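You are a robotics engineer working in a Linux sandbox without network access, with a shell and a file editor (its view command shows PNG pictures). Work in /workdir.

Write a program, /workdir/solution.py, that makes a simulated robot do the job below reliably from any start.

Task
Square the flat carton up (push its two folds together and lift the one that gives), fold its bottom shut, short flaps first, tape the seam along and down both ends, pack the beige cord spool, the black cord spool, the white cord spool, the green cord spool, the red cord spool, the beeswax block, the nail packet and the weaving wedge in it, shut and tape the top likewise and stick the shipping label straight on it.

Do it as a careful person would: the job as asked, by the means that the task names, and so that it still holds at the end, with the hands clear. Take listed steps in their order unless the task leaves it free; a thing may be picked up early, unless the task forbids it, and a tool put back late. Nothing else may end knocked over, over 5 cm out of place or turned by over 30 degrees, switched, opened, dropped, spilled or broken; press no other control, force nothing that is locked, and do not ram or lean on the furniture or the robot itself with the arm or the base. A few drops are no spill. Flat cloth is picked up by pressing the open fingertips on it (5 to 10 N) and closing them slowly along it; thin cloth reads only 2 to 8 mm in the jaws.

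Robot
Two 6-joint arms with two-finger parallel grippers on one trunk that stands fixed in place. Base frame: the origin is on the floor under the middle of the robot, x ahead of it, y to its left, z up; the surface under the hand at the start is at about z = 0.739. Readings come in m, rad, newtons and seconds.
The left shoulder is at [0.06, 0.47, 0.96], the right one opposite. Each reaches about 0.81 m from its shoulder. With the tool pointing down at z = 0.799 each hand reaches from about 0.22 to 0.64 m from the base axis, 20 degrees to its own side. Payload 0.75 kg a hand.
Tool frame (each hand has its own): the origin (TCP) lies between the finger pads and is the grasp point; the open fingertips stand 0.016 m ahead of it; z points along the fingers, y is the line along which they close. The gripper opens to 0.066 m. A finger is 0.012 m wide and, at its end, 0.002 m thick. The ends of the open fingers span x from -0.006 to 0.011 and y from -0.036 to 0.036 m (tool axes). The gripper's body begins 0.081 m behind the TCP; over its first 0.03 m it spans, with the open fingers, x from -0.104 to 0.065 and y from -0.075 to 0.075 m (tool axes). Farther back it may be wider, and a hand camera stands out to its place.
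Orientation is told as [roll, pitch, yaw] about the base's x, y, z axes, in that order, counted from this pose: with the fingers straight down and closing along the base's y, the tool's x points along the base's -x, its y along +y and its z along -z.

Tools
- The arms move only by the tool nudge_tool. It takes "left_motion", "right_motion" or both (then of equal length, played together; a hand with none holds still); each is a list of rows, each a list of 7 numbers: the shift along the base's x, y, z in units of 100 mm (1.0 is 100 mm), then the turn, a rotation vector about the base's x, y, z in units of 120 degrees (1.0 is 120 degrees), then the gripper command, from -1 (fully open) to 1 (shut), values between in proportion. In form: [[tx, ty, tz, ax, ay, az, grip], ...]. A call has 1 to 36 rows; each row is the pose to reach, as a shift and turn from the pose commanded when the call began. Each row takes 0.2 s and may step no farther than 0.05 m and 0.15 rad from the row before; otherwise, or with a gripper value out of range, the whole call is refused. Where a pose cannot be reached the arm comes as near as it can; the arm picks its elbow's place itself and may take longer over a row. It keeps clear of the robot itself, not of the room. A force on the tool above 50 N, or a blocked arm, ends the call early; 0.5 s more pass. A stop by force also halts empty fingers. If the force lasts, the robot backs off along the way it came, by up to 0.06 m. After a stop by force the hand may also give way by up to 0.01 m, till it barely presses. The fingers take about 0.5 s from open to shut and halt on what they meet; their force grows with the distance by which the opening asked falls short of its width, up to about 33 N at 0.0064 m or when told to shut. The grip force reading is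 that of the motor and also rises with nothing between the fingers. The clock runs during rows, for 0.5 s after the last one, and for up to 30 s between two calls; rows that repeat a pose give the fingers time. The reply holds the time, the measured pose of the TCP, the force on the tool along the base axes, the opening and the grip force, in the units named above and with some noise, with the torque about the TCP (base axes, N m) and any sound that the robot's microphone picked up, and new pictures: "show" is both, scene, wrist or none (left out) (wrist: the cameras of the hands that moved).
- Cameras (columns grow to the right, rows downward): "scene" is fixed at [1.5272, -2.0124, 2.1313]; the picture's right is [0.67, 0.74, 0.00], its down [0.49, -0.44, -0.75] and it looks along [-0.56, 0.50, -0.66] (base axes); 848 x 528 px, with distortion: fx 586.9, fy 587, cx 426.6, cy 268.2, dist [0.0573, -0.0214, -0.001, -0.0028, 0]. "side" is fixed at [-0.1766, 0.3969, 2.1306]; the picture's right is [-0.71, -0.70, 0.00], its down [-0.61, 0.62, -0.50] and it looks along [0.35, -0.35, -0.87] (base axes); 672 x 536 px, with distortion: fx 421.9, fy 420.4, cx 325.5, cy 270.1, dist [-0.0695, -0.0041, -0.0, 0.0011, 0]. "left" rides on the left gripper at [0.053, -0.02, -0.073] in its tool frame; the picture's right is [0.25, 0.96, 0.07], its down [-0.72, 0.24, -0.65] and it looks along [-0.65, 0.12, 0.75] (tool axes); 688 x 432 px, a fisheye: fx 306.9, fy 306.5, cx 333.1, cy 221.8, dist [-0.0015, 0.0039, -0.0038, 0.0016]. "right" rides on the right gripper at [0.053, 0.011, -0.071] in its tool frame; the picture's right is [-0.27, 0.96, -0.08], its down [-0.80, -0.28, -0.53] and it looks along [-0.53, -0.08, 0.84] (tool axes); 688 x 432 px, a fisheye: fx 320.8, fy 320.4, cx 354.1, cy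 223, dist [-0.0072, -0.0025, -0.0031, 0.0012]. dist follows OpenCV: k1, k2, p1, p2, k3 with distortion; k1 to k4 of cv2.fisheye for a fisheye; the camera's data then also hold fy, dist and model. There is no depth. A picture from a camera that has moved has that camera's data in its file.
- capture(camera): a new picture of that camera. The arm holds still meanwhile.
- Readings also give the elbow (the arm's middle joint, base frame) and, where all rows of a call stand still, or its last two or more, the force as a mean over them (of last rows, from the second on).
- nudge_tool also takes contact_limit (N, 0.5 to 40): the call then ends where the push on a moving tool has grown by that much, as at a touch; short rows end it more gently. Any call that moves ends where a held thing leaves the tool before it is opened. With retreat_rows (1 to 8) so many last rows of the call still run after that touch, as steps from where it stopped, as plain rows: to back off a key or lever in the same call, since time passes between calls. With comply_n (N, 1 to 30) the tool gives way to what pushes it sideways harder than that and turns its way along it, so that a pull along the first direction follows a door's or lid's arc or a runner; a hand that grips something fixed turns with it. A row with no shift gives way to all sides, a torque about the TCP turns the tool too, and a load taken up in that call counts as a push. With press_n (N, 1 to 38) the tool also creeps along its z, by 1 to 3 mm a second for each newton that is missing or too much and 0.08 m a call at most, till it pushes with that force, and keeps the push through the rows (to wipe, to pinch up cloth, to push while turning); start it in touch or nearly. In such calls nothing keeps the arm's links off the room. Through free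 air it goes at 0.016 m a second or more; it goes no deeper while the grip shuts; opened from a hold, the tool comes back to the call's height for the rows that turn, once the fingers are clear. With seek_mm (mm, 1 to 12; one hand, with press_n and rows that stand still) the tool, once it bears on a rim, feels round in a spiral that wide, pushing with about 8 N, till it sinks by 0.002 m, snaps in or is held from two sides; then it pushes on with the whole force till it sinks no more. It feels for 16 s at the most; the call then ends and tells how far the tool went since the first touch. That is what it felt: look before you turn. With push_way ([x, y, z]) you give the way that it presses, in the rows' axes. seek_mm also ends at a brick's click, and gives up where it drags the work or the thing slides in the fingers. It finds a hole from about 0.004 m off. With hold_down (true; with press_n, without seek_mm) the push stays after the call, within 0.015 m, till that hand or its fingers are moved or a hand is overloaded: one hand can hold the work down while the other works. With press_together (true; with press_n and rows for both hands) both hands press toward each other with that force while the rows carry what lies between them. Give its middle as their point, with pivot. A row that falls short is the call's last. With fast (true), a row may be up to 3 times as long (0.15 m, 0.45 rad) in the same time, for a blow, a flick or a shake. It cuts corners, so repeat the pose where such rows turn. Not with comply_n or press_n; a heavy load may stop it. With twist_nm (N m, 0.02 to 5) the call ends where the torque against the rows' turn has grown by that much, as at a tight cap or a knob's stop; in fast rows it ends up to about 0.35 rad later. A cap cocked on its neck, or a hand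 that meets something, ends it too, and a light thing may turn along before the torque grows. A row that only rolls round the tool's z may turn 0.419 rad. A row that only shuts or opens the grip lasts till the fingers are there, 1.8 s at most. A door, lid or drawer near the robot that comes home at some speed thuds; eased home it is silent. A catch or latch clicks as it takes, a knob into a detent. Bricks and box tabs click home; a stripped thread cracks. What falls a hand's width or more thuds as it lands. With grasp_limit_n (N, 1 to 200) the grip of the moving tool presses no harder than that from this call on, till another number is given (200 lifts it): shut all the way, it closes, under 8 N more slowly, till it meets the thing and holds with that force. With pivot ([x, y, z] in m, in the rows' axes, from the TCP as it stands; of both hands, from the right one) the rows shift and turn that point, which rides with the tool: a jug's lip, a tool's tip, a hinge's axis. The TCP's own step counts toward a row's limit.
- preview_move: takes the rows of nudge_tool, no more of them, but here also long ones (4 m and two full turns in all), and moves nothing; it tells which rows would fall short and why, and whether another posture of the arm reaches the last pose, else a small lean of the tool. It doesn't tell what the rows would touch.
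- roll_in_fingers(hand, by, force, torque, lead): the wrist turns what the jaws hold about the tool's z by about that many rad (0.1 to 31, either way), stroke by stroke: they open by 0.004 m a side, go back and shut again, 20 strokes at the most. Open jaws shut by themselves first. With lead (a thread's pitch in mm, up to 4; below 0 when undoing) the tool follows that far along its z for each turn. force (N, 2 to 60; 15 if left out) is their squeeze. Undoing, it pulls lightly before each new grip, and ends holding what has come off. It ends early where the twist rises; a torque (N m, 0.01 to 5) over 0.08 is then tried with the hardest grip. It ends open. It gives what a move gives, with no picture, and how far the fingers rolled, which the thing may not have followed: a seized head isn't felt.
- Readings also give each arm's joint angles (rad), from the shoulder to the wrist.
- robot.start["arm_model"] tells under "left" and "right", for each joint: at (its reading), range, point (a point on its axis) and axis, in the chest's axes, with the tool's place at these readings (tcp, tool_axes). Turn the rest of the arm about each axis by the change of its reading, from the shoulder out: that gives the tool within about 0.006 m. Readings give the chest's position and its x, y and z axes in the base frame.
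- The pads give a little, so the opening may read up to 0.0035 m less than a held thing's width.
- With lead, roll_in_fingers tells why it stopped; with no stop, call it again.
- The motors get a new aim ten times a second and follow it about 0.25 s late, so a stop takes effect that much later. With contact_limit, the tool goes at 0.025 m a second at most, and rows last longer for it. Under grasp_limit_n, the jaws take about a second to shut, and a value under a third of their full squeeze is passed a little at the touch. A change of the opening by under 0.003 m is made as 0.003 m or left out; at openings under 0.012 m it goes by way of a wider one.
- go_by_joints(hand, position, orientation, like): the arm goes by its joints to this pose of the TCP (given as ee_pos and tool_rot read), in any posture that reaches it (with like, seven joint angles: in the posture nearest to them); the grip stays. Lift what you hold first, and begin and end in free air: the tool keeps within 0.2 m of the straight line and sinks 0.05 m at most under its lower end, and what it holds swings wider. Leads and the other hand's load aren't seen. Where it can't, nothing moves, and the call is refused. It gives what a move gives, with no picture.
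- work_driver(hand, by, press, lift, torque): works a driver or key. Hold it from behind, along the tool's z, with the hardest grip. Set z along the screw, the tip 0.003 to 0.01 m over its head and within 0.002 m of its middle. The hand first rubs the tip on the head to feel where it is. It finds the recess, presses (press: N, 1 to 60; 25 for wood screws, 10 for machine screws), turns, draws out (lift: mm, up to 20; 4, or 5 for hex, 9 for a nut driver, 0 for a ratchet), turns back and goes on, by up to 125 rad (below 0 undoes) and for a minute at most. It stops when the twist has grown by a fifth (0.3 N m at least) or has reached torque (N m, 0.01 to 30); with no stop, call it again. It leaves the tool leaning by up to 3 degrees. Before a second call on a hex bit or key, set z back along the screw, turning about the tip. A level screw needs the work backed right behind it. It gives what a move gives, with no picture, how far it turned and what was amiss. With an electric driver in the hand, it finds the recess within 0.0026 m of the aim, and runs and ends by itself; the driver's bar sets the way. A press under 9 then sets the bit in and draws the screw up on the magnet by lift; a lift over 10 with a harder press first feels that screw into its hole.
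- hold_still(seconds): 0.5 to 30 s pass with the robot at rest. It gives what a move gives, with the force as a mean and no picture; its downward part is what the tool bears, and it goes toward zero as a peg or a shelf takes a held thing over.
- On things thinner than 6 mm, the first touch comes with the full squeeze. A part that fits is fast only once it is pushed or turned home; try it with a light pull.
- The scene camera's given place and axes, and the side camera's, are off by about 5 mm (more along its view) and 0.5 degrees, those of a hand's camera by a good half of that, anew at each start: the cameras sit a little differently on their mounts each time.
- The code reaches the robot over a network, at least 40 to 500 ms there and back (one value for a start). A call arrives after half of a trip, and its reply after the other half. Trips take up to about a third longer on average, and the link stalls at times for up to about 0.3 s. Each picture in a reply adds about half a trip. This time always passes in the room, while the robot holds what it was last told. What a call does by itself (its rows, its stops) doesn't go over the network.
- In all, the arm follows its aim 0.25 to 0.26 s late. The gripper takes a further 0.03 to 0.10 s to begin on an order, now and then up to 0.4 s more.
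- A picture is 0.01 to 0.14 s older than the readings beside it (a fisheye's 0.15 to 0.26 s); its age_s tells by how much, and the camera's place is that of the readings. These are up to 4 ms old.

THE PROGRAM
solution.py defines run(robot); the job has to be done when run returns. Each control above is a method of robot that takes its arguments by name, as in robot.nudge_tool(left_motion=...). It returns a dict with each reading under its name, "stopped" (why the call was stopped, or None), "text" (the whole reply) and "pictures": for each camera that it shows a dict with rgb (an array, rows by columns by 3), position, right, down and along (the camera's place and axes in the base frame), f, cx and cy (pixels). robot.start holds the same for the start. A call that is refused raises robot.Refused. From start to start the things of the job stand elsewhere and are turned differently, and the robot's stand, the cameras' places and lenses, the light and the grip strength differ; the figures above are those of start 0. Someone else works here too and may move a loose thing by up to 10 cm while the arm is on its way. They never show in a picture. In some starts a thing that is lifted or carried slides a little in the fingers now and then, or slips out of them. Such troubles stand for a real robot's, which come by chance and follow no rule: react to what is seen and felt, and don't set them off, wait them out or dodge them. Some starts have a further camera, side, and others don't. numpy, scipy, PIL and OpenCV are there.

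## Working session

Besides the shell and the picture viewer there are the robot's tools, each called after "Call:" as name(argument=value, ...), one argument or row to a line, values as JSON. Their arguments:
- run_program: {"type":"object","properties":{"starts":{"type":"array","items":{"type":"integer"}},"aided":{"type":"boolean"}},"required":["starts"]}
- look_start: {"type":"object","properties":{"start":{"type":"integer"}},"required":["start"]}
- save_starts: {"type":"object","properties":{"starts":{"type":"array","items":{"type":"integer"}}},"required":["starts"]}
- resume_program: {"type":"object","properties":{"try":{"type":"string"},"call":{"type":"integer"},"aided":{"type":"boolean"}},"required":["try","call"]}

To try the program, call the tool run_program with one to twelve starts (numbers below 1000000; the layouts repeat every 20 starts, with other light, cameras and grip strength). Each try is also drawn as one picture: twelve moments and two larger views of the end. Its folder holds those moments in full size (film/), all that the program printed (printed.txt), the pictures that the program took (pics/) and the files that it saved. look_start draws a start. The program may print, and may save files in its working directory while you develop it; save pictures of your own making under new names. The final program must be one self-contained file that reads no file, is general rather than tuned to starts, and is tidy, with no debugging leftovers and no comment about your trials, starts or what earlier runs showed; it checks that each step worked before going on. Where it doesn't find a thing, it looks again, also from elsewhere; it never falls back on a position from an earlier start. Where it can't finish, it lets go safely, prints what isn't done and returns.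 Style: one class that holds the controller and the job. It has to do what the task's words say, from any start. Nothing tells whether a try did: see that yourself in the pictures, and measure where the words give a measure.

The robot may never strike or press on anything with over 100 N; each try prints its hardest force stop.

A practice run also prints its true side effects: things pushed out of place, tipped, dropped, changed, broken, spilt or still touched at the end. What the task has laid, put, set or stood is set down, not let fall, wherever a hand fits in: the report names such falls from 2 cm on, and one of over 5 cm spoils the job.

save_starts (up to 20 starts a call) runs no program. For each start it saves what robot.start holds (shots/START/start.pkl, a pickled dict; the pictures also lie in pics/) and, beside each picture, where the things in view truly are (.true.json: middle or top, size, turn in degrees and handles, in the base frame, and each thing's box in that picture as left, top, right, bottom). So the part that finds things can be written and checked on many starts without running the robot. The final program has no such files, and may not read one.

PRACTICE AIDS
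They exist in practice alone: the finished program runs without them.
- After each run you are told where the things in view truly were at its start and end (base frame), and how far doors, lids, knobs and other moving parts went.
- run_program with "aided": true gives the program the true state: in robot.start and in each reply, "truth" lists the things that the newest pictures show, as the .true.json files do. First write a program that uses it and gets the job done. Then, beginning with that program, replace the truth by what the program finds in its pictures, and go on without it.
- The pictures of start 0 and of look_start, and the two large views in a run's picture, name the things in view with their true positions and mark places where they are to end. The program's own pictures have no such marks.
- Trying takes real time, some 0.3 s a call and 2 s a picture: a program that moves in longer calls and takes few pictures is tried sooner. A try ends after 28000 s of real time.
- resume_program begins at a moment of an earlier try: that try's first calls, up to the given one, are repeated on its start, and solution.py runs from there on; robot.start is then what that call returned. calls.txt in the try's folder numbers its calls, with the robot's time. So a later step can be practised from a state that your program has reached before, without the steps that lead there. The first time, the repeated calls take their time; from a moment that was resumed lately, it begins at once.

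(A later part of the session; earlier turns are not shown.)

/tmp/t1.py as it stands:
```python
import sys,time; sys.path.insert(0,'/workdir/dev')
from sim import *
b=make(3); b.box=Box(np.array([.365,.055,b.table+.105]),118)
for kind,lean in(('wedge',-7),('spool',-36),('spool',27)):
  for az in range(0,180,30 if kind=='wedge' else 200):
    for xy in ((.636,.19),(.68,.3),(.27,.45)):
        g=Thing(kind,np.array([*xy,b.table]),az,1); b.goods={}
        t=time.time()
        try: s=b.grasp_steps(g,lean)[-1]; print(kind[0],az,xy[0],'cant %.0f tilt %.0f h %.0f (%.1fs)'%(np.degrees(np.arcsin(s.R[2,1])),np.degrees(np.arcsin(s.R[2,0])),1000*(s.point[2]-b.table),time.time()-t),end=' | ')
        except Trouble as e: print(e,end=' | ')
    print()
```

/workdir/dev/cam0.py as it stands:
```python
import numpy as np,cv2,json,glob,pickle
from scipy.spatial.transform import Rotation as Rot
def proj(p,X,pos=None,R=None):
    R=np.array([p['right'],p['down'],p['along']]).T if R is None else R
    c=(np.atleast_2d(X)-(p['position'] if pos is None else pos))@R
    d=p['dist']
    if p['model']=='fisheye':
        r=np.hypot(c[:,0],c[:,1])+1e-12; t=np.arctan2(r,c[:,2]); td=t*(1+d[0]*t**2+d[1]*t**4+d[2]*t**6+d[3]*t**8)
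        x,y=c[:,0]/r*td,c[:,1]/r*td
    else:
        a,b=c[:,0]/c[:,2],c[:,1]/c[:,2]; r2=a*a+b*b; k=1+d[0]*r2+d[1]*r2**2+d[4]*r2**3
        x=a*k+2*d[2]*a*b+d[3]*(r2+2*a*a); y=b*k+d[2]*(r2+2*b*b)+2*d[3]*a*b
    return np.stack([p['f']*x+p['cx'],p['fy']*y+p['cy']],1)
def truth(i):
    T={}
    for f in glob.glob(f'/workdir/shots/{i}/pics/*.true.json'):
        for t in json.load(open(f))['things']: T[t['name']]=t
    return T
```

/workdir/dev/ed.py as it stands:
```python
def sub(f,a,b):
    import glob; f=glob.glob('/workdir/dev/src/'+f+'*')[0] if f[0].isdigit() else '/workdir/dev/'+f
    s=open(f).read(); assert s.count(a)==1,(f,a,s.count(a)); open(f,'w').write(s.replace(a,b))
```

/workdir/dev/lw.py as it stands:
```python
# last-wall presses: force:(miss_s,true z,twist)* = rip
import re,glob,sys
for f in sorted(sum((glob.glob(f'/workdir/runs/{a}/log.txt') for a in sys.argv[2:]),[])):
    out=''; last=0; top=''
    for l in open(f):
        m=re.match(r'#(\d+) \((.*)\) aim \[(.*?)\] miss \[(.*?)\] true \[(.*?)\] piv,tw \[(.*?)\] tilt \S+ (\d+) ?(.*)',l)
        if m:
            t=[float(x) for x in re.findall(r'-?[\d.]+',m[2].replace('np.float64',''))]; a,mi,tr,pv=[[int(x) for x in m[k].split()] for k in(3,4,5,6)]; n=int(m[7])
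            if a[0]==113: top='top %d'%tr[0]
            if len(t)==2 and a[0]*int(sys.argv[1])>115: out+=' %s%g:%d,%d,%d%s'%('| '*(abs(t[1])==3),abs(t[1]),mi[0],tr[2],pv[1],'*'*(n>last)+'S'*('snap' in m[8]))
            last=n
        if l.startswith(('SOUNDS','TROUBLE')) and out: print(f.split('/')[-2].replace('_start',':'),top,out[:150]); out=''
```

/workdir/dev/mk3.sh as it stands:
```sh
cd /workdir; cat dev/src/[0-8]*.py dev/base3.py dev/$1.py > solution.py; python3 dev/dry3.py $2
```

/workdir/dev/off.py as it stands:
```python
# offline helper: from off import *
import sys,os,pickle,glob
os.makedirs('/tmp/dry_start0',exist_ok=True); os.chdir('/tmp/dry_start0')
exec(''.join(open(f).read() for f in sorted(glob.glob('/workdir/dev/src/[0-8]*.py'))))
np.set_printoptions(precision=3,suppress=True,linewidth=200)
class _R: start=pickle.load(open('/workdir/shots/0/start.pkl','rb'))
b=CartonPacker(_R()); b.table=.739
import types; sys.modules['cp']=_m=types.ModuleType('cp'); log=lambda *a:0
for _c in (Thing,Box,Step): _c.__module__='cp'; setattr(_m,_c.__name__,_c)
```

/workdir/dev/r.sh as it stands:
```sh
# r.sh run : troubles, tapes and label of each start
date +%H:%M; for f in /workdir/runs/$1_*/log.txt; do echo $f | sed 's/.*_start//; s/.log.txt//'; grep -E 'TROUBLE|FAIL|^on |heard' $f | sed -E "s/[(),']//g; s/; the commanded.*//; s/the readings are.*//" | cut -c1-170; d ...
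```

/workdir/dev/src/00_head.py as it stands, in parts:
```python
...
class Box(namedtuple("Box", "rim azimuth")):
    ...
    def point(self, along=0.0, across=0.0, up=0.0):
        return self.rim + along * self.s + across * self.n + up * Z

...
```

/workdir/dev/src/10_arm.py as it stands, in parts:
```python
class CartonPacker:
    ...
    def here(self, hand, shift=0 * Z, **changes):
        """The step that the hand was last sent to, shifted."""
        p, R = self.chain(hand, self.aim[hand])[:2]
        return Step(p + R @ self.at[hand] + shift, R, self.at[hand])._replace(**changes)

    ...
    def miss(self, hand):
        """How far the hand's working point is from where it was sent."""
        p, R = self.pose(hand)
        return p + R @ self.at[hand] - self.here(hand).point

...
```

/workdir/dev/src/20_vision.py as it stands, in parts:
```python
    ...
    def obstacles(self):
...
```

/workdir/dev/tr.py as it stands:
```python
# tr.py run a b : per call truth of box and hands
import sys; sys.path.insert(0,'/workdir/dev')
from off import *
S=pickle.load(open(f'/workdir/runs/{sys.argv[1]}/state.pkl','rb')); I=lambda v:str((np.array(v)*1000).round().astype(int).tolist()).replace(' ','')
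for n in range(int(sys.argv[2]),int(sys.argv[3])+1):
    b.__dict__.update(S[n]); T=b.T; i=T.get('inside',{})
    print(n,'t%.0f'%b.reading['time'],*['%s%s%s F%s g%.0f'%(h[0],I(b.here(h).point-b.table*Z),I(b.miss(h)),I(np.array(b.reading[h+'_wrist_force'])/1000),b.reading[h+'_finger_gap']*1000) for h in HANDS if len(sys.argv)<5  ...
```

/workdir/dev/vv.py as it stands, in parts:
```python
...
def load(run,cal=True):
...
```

View /tmp/m.png

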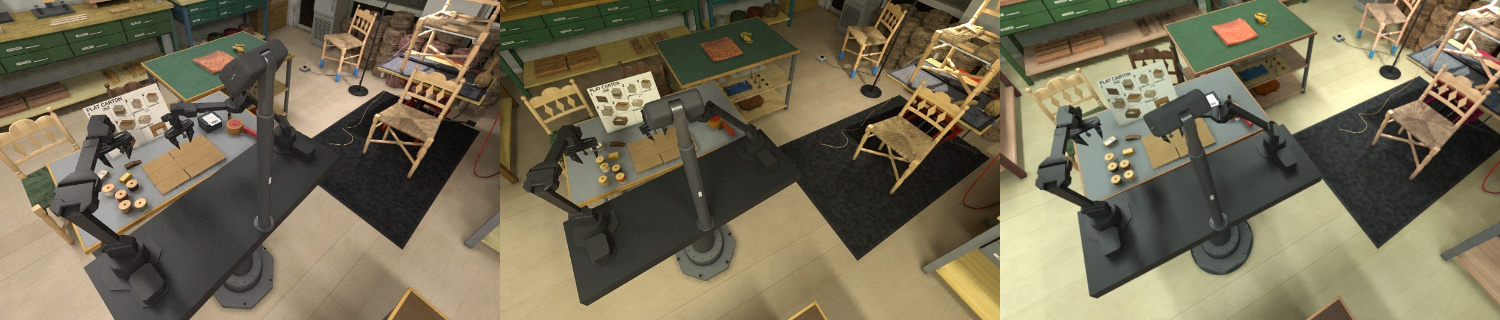

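```bash
cd /workdir && grep -n "obstacles()" dev/src/*.py | cut -c1-170; python3 - <<'E'
import sys; sys.path.insert(0,'dev')
from ed import sub
sub('00','("stand", 0, 0), ("leaflet", 0.79, 0.12))','("leaflet", 0.79, 0.12), ("stand", 0, 0))')
sub('70','in self.obstacles()[1:] if','in self.obstacles()[2:] if')
sub('70','self.obstacles()[1:]), 0.055','self.obstacles()[2:]), 0.055')
E
sh dev/mk3.sh f19 0; python3 /tmp/t1.py | cut -c1-150 | head -6
```

```text
dev/src/10_arm.py:206:            return sum(min(clearance(hand_points(step), self.obstacles()), 0.025) for step in steps) - 0.01 * lift
dev/src/70_pack.py:6:        gap, others = GRASPS[good.kind].gap, [x for x in self.obstacles()[1:] if x is not good]
dev/src/70_pack.py:25:                    key=lambda way: min(clearance(good.foot + way[None], self.obstacles()[1:]), 0.055)); log('DRAW', shift)
dry END 0

w 0 0.636 cant 0 tilt -24 h 12 (0.0s) | w 0 0.68 cant 0 tilt -24 h 12 (0.0s) | w 0 0.27 cant 0 tilt 8 h 12 (0.1s) | 
w 30 0.636 cant -4 tilt -32 h 14 (0.0s) | w 30 0.68 cant 0 tilt -32 h 13 (0.0s) | w 30 0.27 cant 0 tilt -8 h 12 (0.1s) | 
w 60 0.636 cant -16 tilt -8 h 19 (0.1s) | w 60 0.68 cant -16 tilt -8 h 19 (0.1s) | w 60 0.27 cant -4 tilt -8 h 13 (0.1s) | 
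w 90 0.636 cant 12 tilt -16 h 17 (0.0s) | w 90 0.68 cant 16 tilt -8 h 19 (0.1s) | w 90 0.27 cant -8 tilt 0 h 15 (0.1s) | 
w 120 0.636 cant 0 tilt -24 h 12 (0.0s) | w 120 0.68 cant 0 tilt -32 h 13 (0.0s) | w 120 0.27 cant 4 tilt -8 h 13 (0.1s) | 
w 150 0.636 cant 0 tilt -24 h 12 (0.0s) | w 150 0.68 cant 0 tilt -24 h 12 (0.0s) | w 150 0.27 cant 4 tilt -8 h 13 (0.1s) | 
```

Call:
run_program(
  starts=[48,67,52,44],
  aided=true,
)

```text
start 48: the program ran to its end; ended at 1869 s after 712 calls; force stops 0; side effects: none; picture: runs/089_start48/film.png
truly, at the start (base frame, m): flat carton middle [0.463, 0.072, 0.745], turned -94.0 degrees; beige cord spool middle [0.38, 0.378, 0.765], turned -79.0 degrees; flat carton inside top [0.418, 0.075, 0.832], turned -94.0 degrees; black cord spool middle [0.419, 0.291, 0.765], turned -77.0 degrees; white cord spool middle [0.471, 0.347, 0.765], turned 3.0 degrees; green cord spool middle [0.537, 0.357, 0.765], turned 58.0 degrees; red cord spool middle [0.346, 0.288, 0.765], turned 77.0 degrees; beeswax block middle [0.549, 0.279, 0.756], turned -104.0 degrees; nail packet middle [0.673, 0.354, 0.758], turned -81.0 degrees; weaving wedge middle [0.638, 0.232, 0.753], turned -122.0 degrees; shipping label middle [0.582, -0.324, 0.819], turned -94.0 degrees; flat carton back bottom flap middle [0.356, -0.09, 0.755], turned to 0.0 degrees (shut 90.0, open 0.0); flat carton right bottom flap middle [0.357, -0.126, 0.748], turned to -0.0 degrees (shut 90.0, open 0.0); flat carton front bottom flap middle [0.369, 0.079, 0.745], turned to 0.0 degrees (shut 90.0, open 0.0); flat carton back wall middle [0.45, -0.098, 0.755], turned to 178.0 degrees (shut 90.0, open 0.0); flat carton left bottom flap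 middle [0.376, 0.114, 0.752], turned to 0.0 degrees (shut 90.0, open 0.0)
truly, at the end (base frame, m): beige cord spool middle [0.384, -0.111, 0.772], turned -110.0 degrees; flat carton inside top [0.394, -0.022, 0.751], turned -69.0 degrees; black cord spool middle [0.466, -0.081, 0.772], turned -6.0 degrees; white cord spool middle [0.325, 0.051, 0.772], turned -85.0 degrees; green cord spool middle [0.406, 0.075, 0.772], turned 46.0 degrees; red cord spool middle [0.432, 0.016, 0.771], turned 38.0 degrees; beeswax block middle [0.415, -0.048, 0.762], turned -67.0 degrees; nail packet middle [0.354, -0.029, 0.764], turned -70.0 degrees; weaving wedge middle [0.352, -0.024, 0.789], turned 110.0 degrees; shipping label middle [0.359, -0.039, 0.848], turned 21.0 degrees; flat carton back top flap middle [0.353, -0.038, 0.846], turned to 90.1 degrees (shut 90.0, open 0.0); flat carton left top flap middle [0.366, 0.051, 0.843], turned to 89.9 degrees (shut 90.0, open 0.0); flat carton right top flap middle [0.422, -0.096, 0.843], turned to 89.9 degrees (shut 90.0, open 0.0); flat carton left wall middle [0.351, 0.091, 0.796], turned to 89.7 degrees (shut 90.0, open 0.0); flat carton back wall middle [0.313, -0.054, 0.796], turned to 90.3 degrees (shut 90.0, open 0.0); flat carton front top flap middle [0.435, -0.007, 0.846], turned to 90.1 degrees (shut 90.0, open 0.0)
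truly, parts that move: flat carton back bottom flap turns from 90 (shut) to 0 (open) degrees: 0 at the start, 0 to 90.3 on the way, 90 at the end; flat carton right bottom flap turns from 90 (shut) to 0 (open) degrees: -0 at the start, -0 to 97.5 on the way, 89.7 at the end; flat carton front bottom flap turns from 90 (shut) to 0 (open) degrees: 0 at the start, 0 to 90.3 on the way, 90 at the end; flat carton back wall turns from 90 (shut) to 0 (open) degrees: 178 at the start, 45 to 178 on the way, 90.3 at the end; flat carton left bottom flap turns from 90 (shut) to 0 (open) degrees: 0 at the start, 0 to 100.5 on the way, 89.7 at the end; flat carton left wall turns from 90 (shut) to 0 (open) degrees: 2 at the start, 2 to 135 on the way, 89.7 at the end; flat carton back top flap turns from 90 (shut) to 0 (open) degrees: 0 at the start, 0 to 90.3 on the way, 90.1 at the end; flat carton right wall turns from 90 (shut) to 0 (open) degrees: 2 at the start, 2 to 135 on the way, 89.7 at the end

start 67: the program ran to its end; ended at 1957 s after 767 calls; force stops 0; side effects: none; picture: runs/089_start67/film.png
truly, at the start (base frame, m): flat carton middle [0.447, 0.066, 0.745], turned -96.0 degrees; beige cord spool middle [0.379, 0.359, 0.765], turned -93.0 degrees; flat carton inside top [0.403, 0.071, 0.831], turned -96.0 degrees; black cord spool middle [0.476, 0.273, 0.765], turned -45.0 degrees; white cord spool middle [0.536, 0.366, 0.765], turned -4.0 degrees; green cord spool middle [0.334, 0.305, 0.765], turned 31.0 degrees; red cord spool middle [0.452, 0.343, 0.765], turned 115.0 degrees; beeswax block middle [0.568, 0.27, 0.754], turned -69.0 degrees; nail packet middle [0.666, 0.356, 0.757], turned -61.0 degrees; weaving wedge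 middle [0.636, 0.191, 0.753], turned -95.0 degrees; shipping label middle [0.557, -0.332, 0.818], turned -96.0 degrees; flat carton back bottom flap middle [0.336, -0.093, 0.755], turned to 0.0 degrees (shut 90.0, open 0.0); flat carton back wall middle [0.43, -0.103, 0.755], turned to 178.0 degrees (shut 90.0, open 0.0); flat carton right bottom flap middle [0.337, -0.129, 0.748], turned to -0.0 degrees (shut 90.0, open 0.0); flat carton front bottom flap middle [0.354, 0.076, 0.745], turned to 0.0 degrees (shut 90.0, open 0.0); flat carton left bottom flap middle [0.361, 0.11, 0.752], turned to 0.0 degrees (shut 90.0, open 0.0)
truly, at the end (base frame, m): beige cord spool middle [0.375, -0.105, 0.772], turned 153.0 degrees; flat carton inside top [0.386, -0.016, 0.751], turned -68.0 degrees; black cord spool middle [0.459, -0.074, 0.772], turned -52.0 degrees; white cord spool middle [0.31, 0.053, 0.772], turned -47.0 degrees; green cord spool middle [0.395, 0.086, 0.772], turned -37.0 degrees; red cord spool middle [0.434, 0.02, 0.77], turned 84.0 degrees; beeswax block middle [0.402, -0.05, 0.761], turned -69.0 degrees; nail packet middle [0.341, -0.03, 0.762], turned -72.0 degrees; weaving wedge middle [0.347, -0.039, 0.786], turned -70.0 degrees; shipping label middle [0.352, -0.033, 0.848], turned 22.0 degrees; flat carton back top flap middle [0.346, -0.033, 0.846], turned to 90.2 degrees (shut 90.0, open 0.0); flat carton left top flap middle [0.357, 0.057, 0.842], turned to 89.9 degrees (shut 90.0, open 0.0); flat carton right top flap middle [0.415, -0.09, 0.842], turned to 89.9 degrees (shut 90.0, open 0.0); flat carton left wall middle [0.341, 0.097, 0.795], turned to 89.6 degrees (shut 90.0, open 0.0); flat carton back wall middle [0.306, -0.049, 0.795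], turned to 90.4 degrees (shut 90.0, open 0.0); flat carton front top flap middle [0.426, 0.0, 0.846], turned to 90.1 degrees (shut 90.0, open 0.0)
truly, parts that move: flat carton back bottom flap turns from 90 (shut) to 0 (open) degrees: 0 at the start, 0 to 90.3 on the way, 90 at the end; flat carton back wall turns from 90 (shut) to 0 (open) degrees: 178 at the start, 45 to 178 on the way, 90.4 at the end; flat carton right bottom flap turns from 90 (shut) to 0 (open) degrees: -0 at the start, -0 to 97.2 on the way, 89.7 at the end; flat carton front bottom flap turns from 90 (shut) to 0 (open) degrees: 0 at the start, 0 to 90.3 on the way, 90 at the end; flat carton left bottom flap turns from 90 (shut) to 0 (open) degrees: 0 at the start, 0 to 102.3 on the way, 89.7 at the end; flat carton left wall turns from 90 (shut) to 0 (open) degrees: 2 at the start, 2 to 135 on the way, 89.6 at the end; flat carton back top flap turns from 90 (shut) to 0 (open) degrees: 0 at the start, 0 to 90.3 on the way, 90.2 at the end; flat carton front top flap turns from 90 (shut) to 0 (open) degrees: 0 at the start, -1 to 90.3 on the way, 90.1 at the end

start 52: the program ran to its end; ended at 1721 s after 707 calls; force stops 0; side effects: none; picture: runs/089_start52/film.png
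truly, at the start (base frame, m): flat carton middle [0.425, 0.087, 0.732], turned -91.0 degrees; beige cord spool middle [0.31, 0.423, 0.751], turned -106.0 degrees; flat carton inside top [0.381, 0.088, 0.819], turned -91.0 degrees; black cord spool middle [0.512, 0.402, 0.751], turned -40.0 degrees; white cord spool middle [0.439, 0.313, 0.751], turned 22.0 degrees; green cord spool middle [0.413, 0.389, 0.751], turned 51.0 degrees; red cord spool middle [0.311, 0.339, 0.751], turned 84.0 degrees; beeswax block middle [0.514, 0.298, 0.741], turned -97.0 degrees; nail packet middle [0.623, 0.372, 0.745], turned -54.0 degrees; weaving wedge middle [0.605, 0.233, 0.74], turned -62.0 degrees; shipping label middle [0.566, -0.302, 0.805], turned -91.0 degrees; flat carton front bottom flap middle [0.332, 0.089, 0.732], turned to 0.0 degrees (shut 90.0, open 0.0); flat carton left bottom flap middle [0.336, 0.124, 0.739], turned to 0.0 degrees (shut 90.0, open 0.0); flat carton back bottom flap middle [0.327, -0.081, 0.742], turned to 0.0 degrees (shut 90.0, open 0.0); flat carton right bottom flap middle [0.33, -0.116, 0.735], turned to -0.0 degrees (shut 90.0, open 0.0); flat carton left wall middle [0.426, 0.122, 0.739], turned to 2.0 degrees (shut 90.0, open 0.0)
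truly, at the end (base frame, m): beige cord spool middle [0.384, -0.111, 0.758], turned -132.0 degrees; flat carton inside top [0.394, -0.016, 0.738], turned -70.0 degrees; black cord spool middle [0.46, -0.08, 0.758], turned -69.0 degrees; white cord spool middle [0.326, 0.056, 0.758], turned -18.0 degrees; green cord spool middle [0.407, 0.081, 0.758], turned -20.0 degrees; red cord spool middle [0.439, 0.015, 0.756], turned 40.0 degrees; beeswax block middle [0.414, -0.049, 0.748], turned -73.0 degrees; nail packet middle [0.355, -0.026, 0.751], turned -72.0 degrees; weaving wedge middle [0.355, -0.037, 0.775], turned -72.0 degrees; shipping label middle [0.358, -0.036, 0.835], turned 20.0 degrees; flat carton left top flap middle [0.367, 0.058, 0.829], turned to 89.9 degrees (shut 90.0, open 0.0); flat carton back top flap middle [0.353, -0.031, 0.833], turned to 90.2 degrees (shut 90.0, open 0.0); flat carton right top flap middle [0.42, -0.091, 0.829], turned to 89.9 degrees (shut 90.0, open 0.0); flat carton left wall middle [0.353, 0.098, 0.783], turned to 89.9 degrees (shut 90.0, open 0.0); flat carton front top flap middle [0.435, -0.002, 0.833], turned to 90.1 degrees (shut 90.0, open 0.0); flat carton back wall middle [0.312, -0.046, 0.783], turned to 90.1 degrees (shut 90.0, open 0.0)
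truly, parts that move: flat carton front bottom flap turns from 90 (shut) to 0 (open) degrees: 0 at the start, 0 to 90.3 on the way, 90 at the end; flat carton left bottom flap turns from 90 (shut) to 0 (open) degrees: 0 at the start, 0 to 99.4 on the way, 89.7 at the end; flat carton back bottom flap turns from 90 (shut) to 0 (open) degrees: 0 at the start, 0 to 90.3 on the way, 90 at the end; flat carton right bottom flap turns from 90 (shut) to 0 (open) degrees: -0 at the start, -0 to 96.6 on the way, 89.7 at the end; flat carton left wall turns from 90 (shut) to 0 (open) degrees: 2 at the start, 2 to 135 on the way, 89.9 at the end; flat carton back wall turns from 90 (shut) to 0 (open) degrees: 178 at the start, 45 to 178 on the way, 90.1 at the end; flat carton back top flap turns from 90 (shut) to 0 (open) degrees: 0 at the start, 0 to 90.3 on the way, 90.2 at the end; flat carton front top flap turns from 90 (shut) to 0 (open) degrees: 0 at the start, 0 to 90.3 on the way, 90.1 at the end

start 44: the program ran to its end; ended at 2345 s after 921 calls; force stops 0; side effects: none; picture: runs/089_start44/film.png
truly, at the start (base frame, m): beige cord spool middle [0.586, 0.422, 0.753], turned -78.0 degrees; flat carton inside top [0.417, 0.087, 0.819], turned -108.0 degrees; black cord spool middle [0.453, 0.315, 0.753], turned -35.0 degrees; white cord spool middle [0.36, 0.3, 0.753], turned 12.0 degrees; green cord spool middle [0.477, 0.423, 0.753], turned 86.0 degrees; red cord spool middle [0.365, 0.484, 0.753], turned 112.0 degrees; beeswax block middle [0.697, 0.434, 0.743], turned 111.0 degrees; nail packet middle [0.56, 0.25, 0.745], turned 82.0 degrees; weaving wedge middle [0.647, 0.249, 0.741], turned -84.0 degrees; shipping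 label middle [0.68, -0.277, 0.806], turned -112.0 degrees; flat carton back bottom flap middle [0.318, -0.059, 0.742], turned to 0.0 degrees (shut 90.0, open 0.0); flat carton right bottom flap middle [0.311, -0.094, 0.735], turned to -0.0 degrees (shut 90.0, open 0.0); flat carton back wall middle [0.407, -0.088, 0.742], turned to 178.0 degrees (shut 90.0, open 0.0); flat carton front bottom flap middle [0.37, 0.102, 0.732], turned to 0.0 degrees (shut 90.0, open 0.0); flat carton left bottom flap middle [0.385, 0.134, 0.739], turned to 0.0 degrees (shut 90.0, open 0.0); flat carton left wall middle [0.47, 0.107, 0.739], turned to 2.0 degrees (shut 90.0, open 0.0)
truly, at the end (base frame, m): beige cord spool middle [0.374, -0.106, 0.76], turned -161.0 degrees; flat carton inside top [0.386, -0.018, 0.738], turned -70.0 degrees; black cord spool middle [0.46, -0.068, 0.76], turned -111.0 degrees; white cord spool middle [0.311, 0.044, 0.76], turned -23.0 degrees; green cord spool middle [0.402, 0.079, 0.76], turned -1.0 degrees; red cord spool middle [0.427, 0.02, 0.759], turned 37.0 degrees; beeswax block middle [0.406, -0.045, 0.749], turned 104.0 degrees; nail packet middle [0.339, -0.032, 0.75], turned 112.0 degrees; weaving wedge middle [0.345, -0.039, 0.774], turned -74.0 degrees; shipping label middle [0.353, -0.035, 0.836], turned 20.0 degrees; flat carton left top flap middle [0.36, 0.056, 0.83], turned to 89.9 degrees (shut 90.0, open 0.0); flat carton back top flap middle [0.345, -0.033, 0.834], turned to 90.1 degrees (shut 90.0, open 0.0); flat carton right top flap middle [0.413, -0.092, 0.83], turned to 89.9 degrees (shut 90.0, open 0.0); flat carton left wall middle [0.345, 0.097, 0.783], turned to 89.7 degrees (shut 90.0, open 0.0); flat carton front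 top flap middle [0.427, -0.003, 0.834], turned to 90.1 degrees (shut 90.0, open 0.0); flat carton back wall middle [0.305, -0.048, 0.783], turned to 90.3 degrees (shut 90.0, open 0.0)
truly, parts that move: flat carton back bottom flap turns from 90 (shut) to 0 (open) degrees: 0 at the start, 0 to 90.3 on the way, 90 at the end; flat carton right bottom flap turns from 90 (shut) to 0 (open) degrees: -0 at the start, -0 to 97.1 on the way, 89.7 at the end; flat carton back wall turns from 90 (shut) to 0 (open) degrees: 178 at the start, 45 to 178 on the way, 90.3 at the end; flat carton front bottom flap turns from 90 (shut) to 0 (open) degrees: 0 at the start, 0 to 90.3 on the way, 90 at the end; flat carton left bottom flap turns from 90 (shut) to 0 (open) degrees: 0 at the start, 0 to 97.8 on the way, 89.7 at the end; flat carton left wall turns from 90 (shut) to 0 (open) degrees: 2 at the start, 2 to 135 on the way, 89.7 at the end; flat carton back top flap turns from 90 (shut) to 0 (open) degrees: 0 at the start, 0 to 90.3 on the way, 90.1 at the end; flat carton front top flap turns from 90 (shut) to 0 (open) degrees: 0 at the start, 0 to 90.3 on the way, 90.1 at the end
```

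```bash
cd /workdir && sh dev/r.sh 089; python3 dev/lw.py 1 '089*' | cut -c1-150; grep -c DRAW runs/089*/log.txt | tr '\n' ' '; grep -c SETTLED runs/089*/log.txt | tr '\n' ' '; python3 dev/tc.py '089*' >/dev/null
```

```text
05:53
44
TROUBLE #487 [pack 1263 pick 1213 grasp_steps 1194] Troublethe wedge is out of reach
on [-0.01   0.    -0.    -0.513] 0.22641509433962265
TROUBLE #785 [label 1349] Troublethe label is not on the carton
on [-0.01  -0.002 -0.    -0.308] 0.20754716981132076
on [-0.011  0.002 -0.    -0.091] 0.2358490566037736
TROUBLE #855 [label 1349] Troublethe label is not on the carton
on [-0.01  -0.    -0.    -0.464] 0.2169811320754717
on [ 0.004 -0.004 -0.001 -0.514] 0.9056603773584906
48
on [ 0.006 -0.011 -0.001  1.189] 0.9056603773584906
52
on [ 0.003 -0.007 -0.002 -0.138] 0.8773584905660378
67
TROUBLE #419 [pack 1263 pick 1229 move 438] Troublestopped in row 6 left hand: the held thing left the tool
on [ 0.006 -0.009 -0.002  0.04 ] 0.8679245283018868
44:True 44:True 48:True 48:True 52:True 52:True 67:True 67:True 
089:44   | 3:1,-11,-1 5:-1,-14,0 6:-1,-15,0* | 3:0,-34,0 5:-1,-36,0 6:-1,-38,1* 5:-2,-36,0 5:-1,-37,0 5:-2,-38,1S
089:44   | 3:2,-17,0 5:0,-17,-1 6:0,-17,-1* | 3:0,-40,-1 5:0,-43,0 6:-2,-43,0* 5:0,-44,0 5:-2,-44,1 5:-1,-45,1S
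089:48   | 3:0,-13,-2 5:0,-13,-2* | 3:1,-36,-1 5:0,-37,-1 6:0,-36,-1* 5:0,-38,0 5:0,-38,0 5:1,-38,0S
089:48   | 3:-1,-14,-2 5:-1,-15,-1 6:-1,-15,-1* | 3:0,-39,-1 5:1,-38,-1 6:0,-38,-1* 5:0,-41,0 5:0,-41,-1 5:0,-40,0S
089:52   | 3:2,-16,0* 6:-8,-30,5 | 3:2,-39,5 5:-2,-43,6 6:-5,-49,8 6.8:-5,-48,11 7.6:-5,-49,14* 5:-1,-46,16 5:2,-42,16 5:4,-42,17S
089:52   | 3:3,-18,0 5:-6,-26,3 6:-6,-28,7 6.8:-5,-30,11* | 3:4,-42,11 5:0,-42,11 6:0,-42,11 6.8:-3,-45,12 7.6:-4,-51,15* 5:-3,-49,16 5:0,-46,16 5:1,-
089:67   | 3:-1,-11,-1 5:-1,-12,-1* | 3:1,-34,-2* 6:0,-34,-2 5:1,-35,-1 5:1,-34,-1 5:2,-34,-1 5:4,-33,-1S
089:67   | 3:-2,-14,-1* 6:-1,-13,-2 | 3:-1,-36,-1 5:0,-39,-1 6:0,-38,-1* 5:1,-38,-1 5:0,-37,-1 5:0,-37,-1S
runs/089_start44/log.txt:1 runs/089_start48/log.txt:2 runs/089_start52/log.txt:0 runs/089_start67/log.txt:1 runs/089_start44/log.txt:0 runs/089_start48/log.txt:0 runs/089_start52/log.txt:0 runs/089_start67/log.txt:0 
```

View /tmp/m.png

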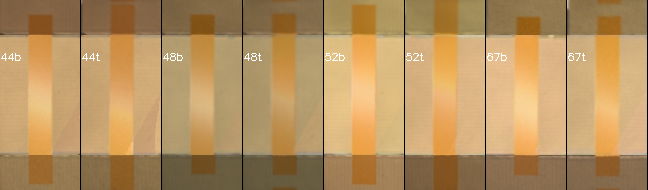

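```bash
cd /workdir && cat dev/src/75_label.py; sed -n '/STEP 12/,/STEP 13/p;/STEP 15/,$p' runs/089_start44/log.txt | cut -c1-150
```

```text
    # ------------------------------------------------------------------ labelling

    def flat_label(self, x):
        corners = np.array([[1, 1, 0], [-1, 1, 0], [-1, -1, 0], [1, -1, 0]]) * LOOKS["label"][:3] / 2
        return outlines([corners @ rot(Z, x[3]).T + x[:3]], 48)

    def take_label(self, then):
        """Pinch the end of the label that stands out over the feeder, as flatly as the hand's room allows, and peel it off."""
        views = self.look("right", TOOL_LOOKS[1:])
        self.tools = self.find_tools(views)
        guess = [*self.tools[0].foot + LOOKS["label"].height * Z, self.tools[0].azimuth]
        place, match = self.fit(views, whiteness, self.flat_label, guess, [0.01, 0.01, 0.003, 10], 15); log('label', place, place - guess, match)
        if match < 0.4:
            raise Trouble("the label is not to be seen on its feeder")

        def pinch(pitch, back, up, gap=0.0):
            return Step(place[:3] - (0.041 + back) * heading(place[3]) + up * Z, pointing(place[3], pitch, 90), gap=gap)

        def room(pitch):
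            return min(0.008, *(clearance(hand_points(pinch(pitch, back, 0, 0.026)), self.tools[1::2]) for back in (0, 0.035)))

        pitch = max(range(22, 39, 4), key=room); log('pitch', pitch, room(pitch))
        take = [pinch(pitch, back, up, 0.026) for back, up in ((0.05, 0.08), (0.035, 0.002), (0, 0))]
        peel = [pinch(pitch, back, up) for back, up in ((0.01, 0.005), (0.04, 0.05), (0.04, 0.15))]
        self.ready("right", take + peel + then)
        self.move(right=take[1])
        self.level("right"); self.view("right")
        self.move(right=take[2], speed=0.03)
        log(self.grip("right", 0, hold=5, grasp_limit_n=200))
        self.move(right=peel[:2], speed=0.03); self.tlabel()
        self.move(right=[peel[2], then[0]], speed=0.1)

    def label_is_on(self):
        views = [view for hand in HANDS for view in self.look(hand, BOX_LOOKS[:1])]
        guess = [*self.box.point(0, LABEL_ACROSS, BOARD), self.box.azimuth]
        found, match = self.fit(views, whiteness, self.flat_label, guess, [0.02, 0.02, 0.003, 10], 25); log('on', found - guess, match); self.tlabel(); self.dbg()
        return match > 0.5

    def label(self):
        def lay(along, up, gap=0.0):
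            return Step(self.box.point(along, LABEL_ACROSS, BOARD + up), pointing(self.box.azimuth, 30, 90), gap=gap)

        def press(along, up, force=0.0):
            return Step(self.box.point(along, LABEL_ACROSS, BOARD + up), pointing(self.box.azimuth + 180, 65), gap=0.04, push=-force * Z)

        def dab(*places):
            for along in places:
                self.move(left=[press(along, 0.012), press(along, 0, 6), press(along, 0, 6), press(along, 0.012)])

        self.bring(*TURNING_PLACE)
        if self.failures and self.label_is_on():
            return
        down = [lay(-0.045, 0.11), lay(-0.041, 0.04), lay(-0.041, 0.008)]
        self.take_label(down)
        self.move(right=down[1], speed=0.03)
        self.move(right=down[2], speed=0.02)
        self.ready("left", [press(0.04, 0.08), press(0, 0)])
        dab(0.04, 0.015)
        self.move(left=[press(-0.005, 0.012), press(-0.005, 0, 8)])
        self.move(right=[lay(-0.041, 0.01, 0.012), lay(-0.08, 0.01, 0.012)], speed=0.02)
        self.move(right=lay(-0.16, 0.08, 0.012), speed=0.1)
        dab(-0.005, -0.028, -0.048)
        self.move(left=press(0, 0.1), speed=0.1)
        if not self.label_is_on():
            raise Trouble("the label is not on the carton")
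== STEP 12 pack the weaving wedge #487 t1253 pic85
TROUBLE #487 [('pack', 1263), ('pick', 1213), ('grasp_steps', 1194)] Trouble('the wedge is out of reach')
box [0.37, 0.053, 119.516, 89.632, 1.628, 1.935, 1.476, 2.595] 0.89
#509 L679 l [1 1 0] r [ 1 -1 -1] 90 [0.366, 0.051, 0.738] -61.0 bT=1 lT=1
weaving wedge [0.638 0.26  0.731] 0.59 [0.006 0.004 0.   ] 0.61
width 0.0296
#542 L1272 l [-2  1 -4] r [-3 -1  4] 90 [0.366, 0.051, 0.738] -61.0 bT=1
#544 L1281 l [-1  2 -5] r [-3 -1  4] 90 [0.366, 0.051, 0.738] -61.0 bT=1
   [0.366, 0.051] -61.0 bei(-78,-42,29;0) bla(-72,51,29;0) whi(82,-50,29;0) gre(85,47,29;0) red(21,50,28;6) bee(-33,8,19;6) nai(3,-49,19;3) wea(-5,-46
== STEP 13 fold the top #548 t1388 pic97
== STEP 15 stick the label on #739 t1936 pic133
label [  0.687  -0.272   0.806 -21.311] [-0.001  0.     0.    -1.311] 0.8275862068965517
pitch 22 0.008
0.0
  #764 LABEL [[0.68, -0.277, 0.806], [0.076, 0.114, 0.0], -112.0, 0, [0.805, 0.807]]
on [-0.01   0.    -0.    -0.513] 0.22641509433962265
  #785 LABEL [[0.68, -0.277, 0.806], [0.076, 0.114, 0.0], -112.0, 0, [0.805, 0.807]]
#785 L1320 l [-2  3  3] r [-2 -1  4] None [0.386, -0.017, 0.738] -70.0 
TROUBLE #785 [('label', 1349)] Trouble('the label is not on the carton')
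box [0.391, -0.015, 110.61, 89.897, 89.568, 86.094, 89.766, 85.842] 0.95
#807 L679 l [ 0  2 -2] r [-1  0  1] 90 [0.386, -0.017, 0.738] -70.0 
on [-0.01  -0.002 -0.    -0.308] 0.20754716981132076
  #813 LABEL [[0.68, -0.277, 0.806], [0.076, 0.114, 0.0], -112.0, 0, [0.805, 0.807]]
#813 L1320 l [0 3 4] r [-1 -2  4] None [0.386, -0.017, 0.738] -70.0 
label [  0.688  -0.272   0.806 -21.313] [-0.    -0.     0.    -1.313] 0.8275862068965517
pitch 22 0.008
0.0
  #835 LABEL [[0.68, -0.277, 0.806], [0.076, 0.114, 0.0], -112.0, 0, [0.805, 0.807]]
on [-0.011  0.002 -0.    -0.091] 0.2358490566037736
  #855 LABEL [[0.68, -0.277, 0.806], [0.076, 0.114, 0.0], -112.0, 0, [0.805, 0.807]]
#855 L1320 l [-2  2  2] r [-6 -3  4] None [0.386, -0.017, 0.738] -70.0 
TROUBLE #855 [('label', 1349)] Trouble('the label is not on the carton')
box [0.391, -0.015, 110.691, 89.903, 89.498, 85.708, 89.858, 86.638] 0.94
#877 L679 l [-1  0  0] r [ 0  0 -1] 90 [0.386, -0.017, 0.738] -70.0 
on [-0.01  -0.    -0.    -0.464] 0.2169811320754717
  #883 LABEL [[0.68, -0.277, 0.806], [0.076, 0.114, 0.0], -112.0, 0, [0.805, 0.807]]
#883 L1320 l [-1  3  4] r [-1 -2  4] None [0.386, -0.017, 0.738] -70.0 
label [  0.688  -0.272   0.806 -21.459] [-0.     0.     0.    -1.459] 0.8305084745762712
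pitch 22 0.008
0.0
  #901 LABEL [[0.636, -0.263, 0.833], [0.076, 0.114, 0.0], -112.0, 32, [0.806, 0.861]]
on [ 0.004 -0.004 -0.001 -0.514] 0.9056603773584906
  #921 LABEL [[0.353, -0.035, 0.836], [0.076, 0.114, 0.0], 20.0, 0, [0.835, 0.836]]
#921 L1320 l [-3  4  2] r [-4 -3  4] None [0.386, -0.018, 0.738] -70.0 
END 921
```

```bash
cd /workdir && python3 dev/tr.py 089_start44 758 764 r | cut -c1-62; python3 dev/tr.py 089_start44 832 835 r | cut -c1-62; python3 dev/tr.py 089_start44 898 901 r | cut -c1-62; ls runs/089_start44/pics | grep -E "^(76|83|89|90).*right.png" | tr '\n' ' '; python3 - <<'E'
import sys; sys.path.insert(0,'/workdir/dev')
from off import *
S=pickle.load(open('/workdir/runs/089_start44/state.pkl','rb'))
b.__dict__.update(S[486]); print(b.goods, b.T.get('weaving wedge',{}).get('centre'))
for n in (762,763,764,899,900,901):
    b.__dict__.update(S[n]); print(n,b.reading['right_finger_gap'],b.reading['right_finger_force'],b.aim['right'].round(2),b.T.get('label feeder',{}).get('centre'))
E
```

```text
758 t1973 r[617,-244,77][1,2,-2] F[1,1,-4] g26 [386,-17,739] -
759 t1974 r[617,-244,77][2,2,0] F[1,0,-3] g26 [386,-17,739] -7
760 t1975 r[617,-244,77][2,2,0] F[1,1,-3] g26 [386,-17,739] -7
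761 t1975 r[617,-244,77][2,2,0] F[1,1,-3] g26 [386,-17,739] -7
762 t1978 r[649,-257,75][5,3,18] F[-5,-3,2] g26 [386,-17,739] 
763 t1980 r[649,-257,75][6,3,17] F[-5,-3,2] g0 [386,-17,739] -
764 t1983 r[612,-243,125][2,1,13] F[6,4,-5] g0 [386,-17,739] -
832 t2130 r[617,-244,77][2,4,0] F[4,4,-5] g26 [386,-17,738] -7
833 t2133 r[649,-257,75][2,8,16] F[-6,-3,5] g26 [386,-17,738] 
834 t2135 r[649,-257,75][5,4,16] F[-3,-1,3] g0 [386,-17,738] -
835 t2138 r[612,-243,125][1,1,10] F[7,4,-4] g0 [386,-17,738] -
898 t2277 r[617,-244,77][2,1,0] F[-4,-4,1] g26 [386,-17,738] -
899 t2279 r[650,-257,75][1,2,2] F[-6,-4,3] g26 [386,-17,738] -
900 t2281 r[650,-257,75][4,2,8] F[-5,-1,6] g0 [386,-17,738] -7
901 t2284 r[612,-242,125][0,-1,0] F[6,5,-4] g0 [386,-17,738] -
890_right.png 900_right.png {'weaving wedge': Thing(kind='wedge', foot=array([0.722, 0.166, 0.731]), azimuth=60, match=np.float32(0.5819804))} [0.647, 0.249, 0.741]
762 0.0258 0.2 [ 0.61  0.92  1.41  1.46 -0.89  0.69] [0.704, -0.287, 0.768]
763 0.0 25.6 [ 0.61  0.92  1.41  1.46 -0.89  0.69] [0.704, -0.287, 0.768]
764 0.0 25.5 [ 0.68  0.75  1.56  1.53 -0.94  0.65] [0.704, -0.287, 0.768]
899 0.0258 0.1 [ 0.61  0.92  1.41  1.47 -0.89  0.68] [0.704, -0.287, 0.768]
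900 0.0 32.9 [ 0.61  0.92  1.41  1.47 -0.89  0.68] [0.704, -0.287, 0.768]
901 0.0 32.8 [ 0.68  0.75  1.55  1.54 -0.94  0.64] [0.704, -0.287, 0.768]
```

```bash
cd /workdir; cat dev/src/20_vision.py | sed -n '/def from_above/,/def find_flat/p;/def spot/,/def obstacles/p' | head -90; grep -n "level(" dev/src/*.py | cut -c1-120; cat dev/gw.py
```

```text
    def from_above(self, views, area, height):
        """A grid on the table, and the colours against the table's that most of the views show at a height over it."""
        xs, ys = (np.arange(low - 0.08, high + 0.08, GRID) for low, high in area)
        points = np.stack(np.meshgrid(xs, ys, [self.table + height], indexing="ij"), -1)[:, :, 0]
        colours = np.ma.masked_invalid([np.log(sample(view.colour, self.project(view, points)) + 8) for view in views])
        for colour in colours:
            shown = colour[::3, ::3].compressed().reshape(-1, 3)
            coolest = shown[np.argsort(shown[:, 0] - shown[:, 2])[:len(shown) // 2]]
            colour -= np.median(coolest, 0) if len(coolest) else 0
        return points - height * Z, np.float32(np.ma.median(colours, 0).filled(0) @ HUES)

    def spot(self, views, kind, area, count=1, taken=()):
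    def spot(self, views, kind, area, count=1, taken=()):
        """The places in an area, apart from those taken, that look most like a kind of thing."""
        """The places in an area, apart from those taken, that look most like a kind of thing."""
        grid, picture = self.from_above(views, area, LOOKS[kind].height)
        grid, picture = self.from_above(views, area, LOOKS[kind].height)
        picture[distances(grid, taken) < 0.006] = np.full(3, LOOKS[kind].around) @ HUES
        picture[distances(grid, taken) < 0.006] = np.full(3, LOOKS[kind].around) @ HUES
        feet, azimuths = grid[40:-40, 40:-40], [0] if kind in ROUND else range(-90, 90, 5)
        feet, azimuths = grid[40:-40, 40:-40], [0] if kind in ROUND else range(-90, 90, 5)
        matches = np.nan_to_num([[cv2.matchTemplate(picture, look, way, mask=mask) for way in (cv2.TM_CCOEFF_NORMED, cv2.TM_CCORR_NORMED)]
        matches = np.nan_to_num([[cv2.matchTemplate(picture, look, way, mask=mask) for way in (cv2.TM_CCOEFF_NORMED, cv2.TM_CCORR_NORMED)]
                                 for look, mask in (template(kind, azimuth) for azimuth in azimuths)], posinf=0, neginf=0).min(1)
                                 for look, mask in (template(kind, azimuth) for azimuth in azimuths)], posinf=0, neginf=0).min(1)
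        things = []
        things = []
        for _ in range(count):
        for _ in range(count):
            matches[:, distances(feet, [*taken, *things]) < 0.012] = -1
            matches[:, distances(feet, [*taken, *things]) < 0.012] = -1
            turn, row, column = np.unravel_index(matches.argmax(), matches.shape)
            turn, row, column = np.unravel_index(matches.argmax(), matches.shape)
            things.append(Thing(kind, feet[row, column], azimuths[turn], matches[turn, row, column]))
            things.append(Thing(kind, feet[row, column], azimuths[turn], matches[turn, row, column]))
        return things
        return things


    def edges(self, image, pixels, reach):
    def edges(self, image, pixels, reach):
        """Which points of the outlines lie on their silhouette, its normals there, and how far out the picture falls off."""
        """Which points of the outlines lie on their silhouette, its normals there, and how far out the picture falls off."""
        inside = np.zeros(image.shape, np.float32)
        inside = np.zeros(image.shape, np.float32)
        for outline in np.int32(16 * pixels):
        for outline in np.int32(16 * pixels):
            cv2.fillPoly(inside, [outline], 1, shift=4)
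            cv2.fillPoly(inside, [outline], 1, shift=4)
        normals = unit((np.roll(pixels, 1, 1) - np.roll(pixels, -1, 1))[..., ::-1] * [1, -1] + 1e-9)
        normals = unit((np.roll(pixels, 1, 1) - np.roll(pixels, -1, 1))[..., ::-1] * [1, -1] + 1e-9)
        facing = sample(inside, pixels - 2 * normals) - sample(inside, pixels + 2 * normals) + 0 * sample(image, pixels)
        facing = sample(inside, pixels - 2 * normals) - sample(inside, pixels + 2 * normals) + 0 * sample(image, pixels)
        used = np.abs(facing) > 0.8
        used = np.abs(facing) > 0.8
        normals = normals[used] * np.sign(facing[used])[:, None]
        normals = normals[used] * np.sign(facing[used])[:, None]
        if not used.any():
        if not used.any():
            return used, normals, np.zeros(0)
            return used, normals, np.zeros(0)
        steps = np.linspace(-reach, reach, 41)
        steps = np.linspace(-reach, reach, 41)
        inner, outer = (sample(image, pixels[used][:, None] + normals[:, None] * (steps + side * max(1, reach / 15))[:, None])
        inner, outer = (sample(image, pixels[used][:, None] + normals[:, None] * (steps + side * max(1, reach / 15))[:, None])
                        for side in (-1, 1))
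                        for side in (-1, 1))
        fall = np.nan_to_num(inner - outer) * (1 - 0.3 * (steps / reach) ** 2)
        fall = np.nan_to_num(inner - outer) * (1 - 0.3 * (steps / reach) ** 2)
        return used, normals, np.where(fall.max(1) > 0.04, steps[fall.argmax(1)], np.inf)
        return used, normals, np.where(fall.max(1) > 0.04, steps[fall.argmax(1)], np.inf)


    def fit(self, views, feature, shape, guess, spread, reach):
    def fit(self, views, feature, shape, guess, spread, reach):
        """The numbers with which shape's silhouette matches the views, and the share of the silhouette that matches."""
        """The numbers with which shape's silhouette matches the views, and the share of the silhouette that matches."""
        guess, spread = np.array(guess, float), np.array(spread, float)
        guess, spread = np.array(guess, float), np.array(spread, float)
        images = [np.float32(feature(view.colour)) for view in views]
        images = [np.float32(feature(view.colour)) for view in views]
        x = np.zeros(len(guess))
        x = np.zeros(len(guess))
        for window in np.r_[np.geomspace(reach, 4, int(3 * np.log(reach)) - 1), 4]:
        for window in np.r_[np.geomspace(reach, 4, int(3 * np.log(reach)) - 1), 4]:
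            drawn = []
            drawn = []
            for change in np.r_[1e-3 * np.eye(len(x)), [0 * x]]:
            for change in np.r_[1e-3 * np.eye(len(x)), [0 * x]]:
                points = shape(guess + spread * (x + change))
dev/src/10_arm.py:229:    def level(self, hand):
dev/src/30_open.py:66:            self.level(hand)
dev/src/30_open.py:97:            self.level("left")
dev/src/75_label.py:28:        self.level("right"); self.view("right")
# goods matches on all survey views: best match / best far-away second match for block, packet, wedge
import sys; sys.path.insert(0,'/workdir/dev')
from vv import *
import types; sys.modules['cp']=_m=types.ModuleType('cp'); _m.Thing,_m.Box,_m.Step=Thing,Box,Step
if not os.path.exists('/tmp/gw.pkl'):
    D=[]; seen=set()
    for f in sorted(glob.glob('/workdir/runs/0[678]*_start*/log.pkl')):
        run=f.split('/')[-2]
        if run<'068' or not run.split('start')[1].isdigit() or run.split('start')[1] in seen or 'STEP 0' not in open(f[:-3]+'txt').read(): continue
        seen.add(run.split('start')[1]); b,V,T=load(run); T={}
        for i in range(20,26): T.update(b.TT[i])
        flat=[v['flat'] for v in pickle.load(open(f'/workdir/runs/{run}/state.pkl','rb')).values() if v['flat'] is not None][0]
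        D.append((run,b.offset,b.mount,b.table,flat,[tuple(v) for v in V[20:26]],T))
    pickle.dump(D,open('/tmp/gw.pkl','wb'))
class R: start=pickle.load(open('/workdir/shots/0/start.pkl','rb'))
b=CartonPacker(R())
for run,b.offset,b.mount,b.table,b.flat,vs,T in pickle.load(open('/tmp/gw.pkl','rb')):
    vs=[View(*v) for v in vs]; sec={}; sp=CartonPacker.spot
    def spot(v,kind,a,count=1,taken=()): r=sp(b,v,kind,a,count+1,taken); sec[kind]=r[-1]; return r[:-1]
    b.spot=spot; G=b.find_goods(vs); out=[]
    for n in SLOTS:
        g=G[n]; m=min((k for k in SLOTS if k in T),key=lambda k:norm(T[k]['centre'][:2]-g.foot[:2])); d=norm(T[m]['centre'][:2]-g.foot[:2])
        out.append('%d%s'%(g.match*100,'!FAR' if d>.025 else '' if m==n else '!'+m[:3])+('/%d'%(sec[g.kind].match*100) if n not in list(CORDS)[:4] else ''))
    print(run[9:],*out)
```

```bash
cd /workdir && cat > /tmp/t5.py <<'E'
import sys; sys.path.insert(0,'/workdir/dev')
from off import *
for d in sorted(glob.glob('/workdir/runs/'+sys.argv[1])):
    try: S=pickle.load(open(d+'/state.pkl','rb'))
    except Exception: continue
    out=[]; prev=0
    for n in sorted(S):
        g=S[n]['gap']['right']
        if abs(g-.026)<1e-6 or abs(prev-.026)<1e-6:
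            b.__dict__.update(S[n])
            if b.here('right').point[2]<b.table+.09: out.append('%.0f'%(b.miss('right')[2]*1000)+('(%.0f)'%(b.trim['right'][1]*1000) if g==0 else ''))
        prev=g
    print(d[-11:],*out)
E
python3 /tmp/t5.py '08[4-9]*'
```

```text
084_start31 1 0 -1 -1 -3 0(3)
084_start33 2 -1 -1 -1 -2 9(4)
084_start43
085_start43 -0 -1 -1 -1 7(0)
086_start43
087_start42
087_start45 1 1 1 -1 3(0)
087_start46
087_start47
088_start46 3 1 -0 -0 -0 -3 2(9)
088_start47 2 2 -0 -0 -0 -2 -0(7)
088_start48
088_start51 1 -1 -2 -2 -1 5(3)
089_start44 -1 -1 -1 -1 -2 -2 -2 -2 -2 0 0 0 18 17(-31) -1 -2 -3 -3 -2 -2 1 0 0 16 16(-26) -2 -1 -1 0 0 2 8(-7)
089_start48 1 0 0 0 0 5(3)
089_start52 1 1 -0 -0 -1 3(3)
089_start67 1 0 0 0 -1 7(3)
```

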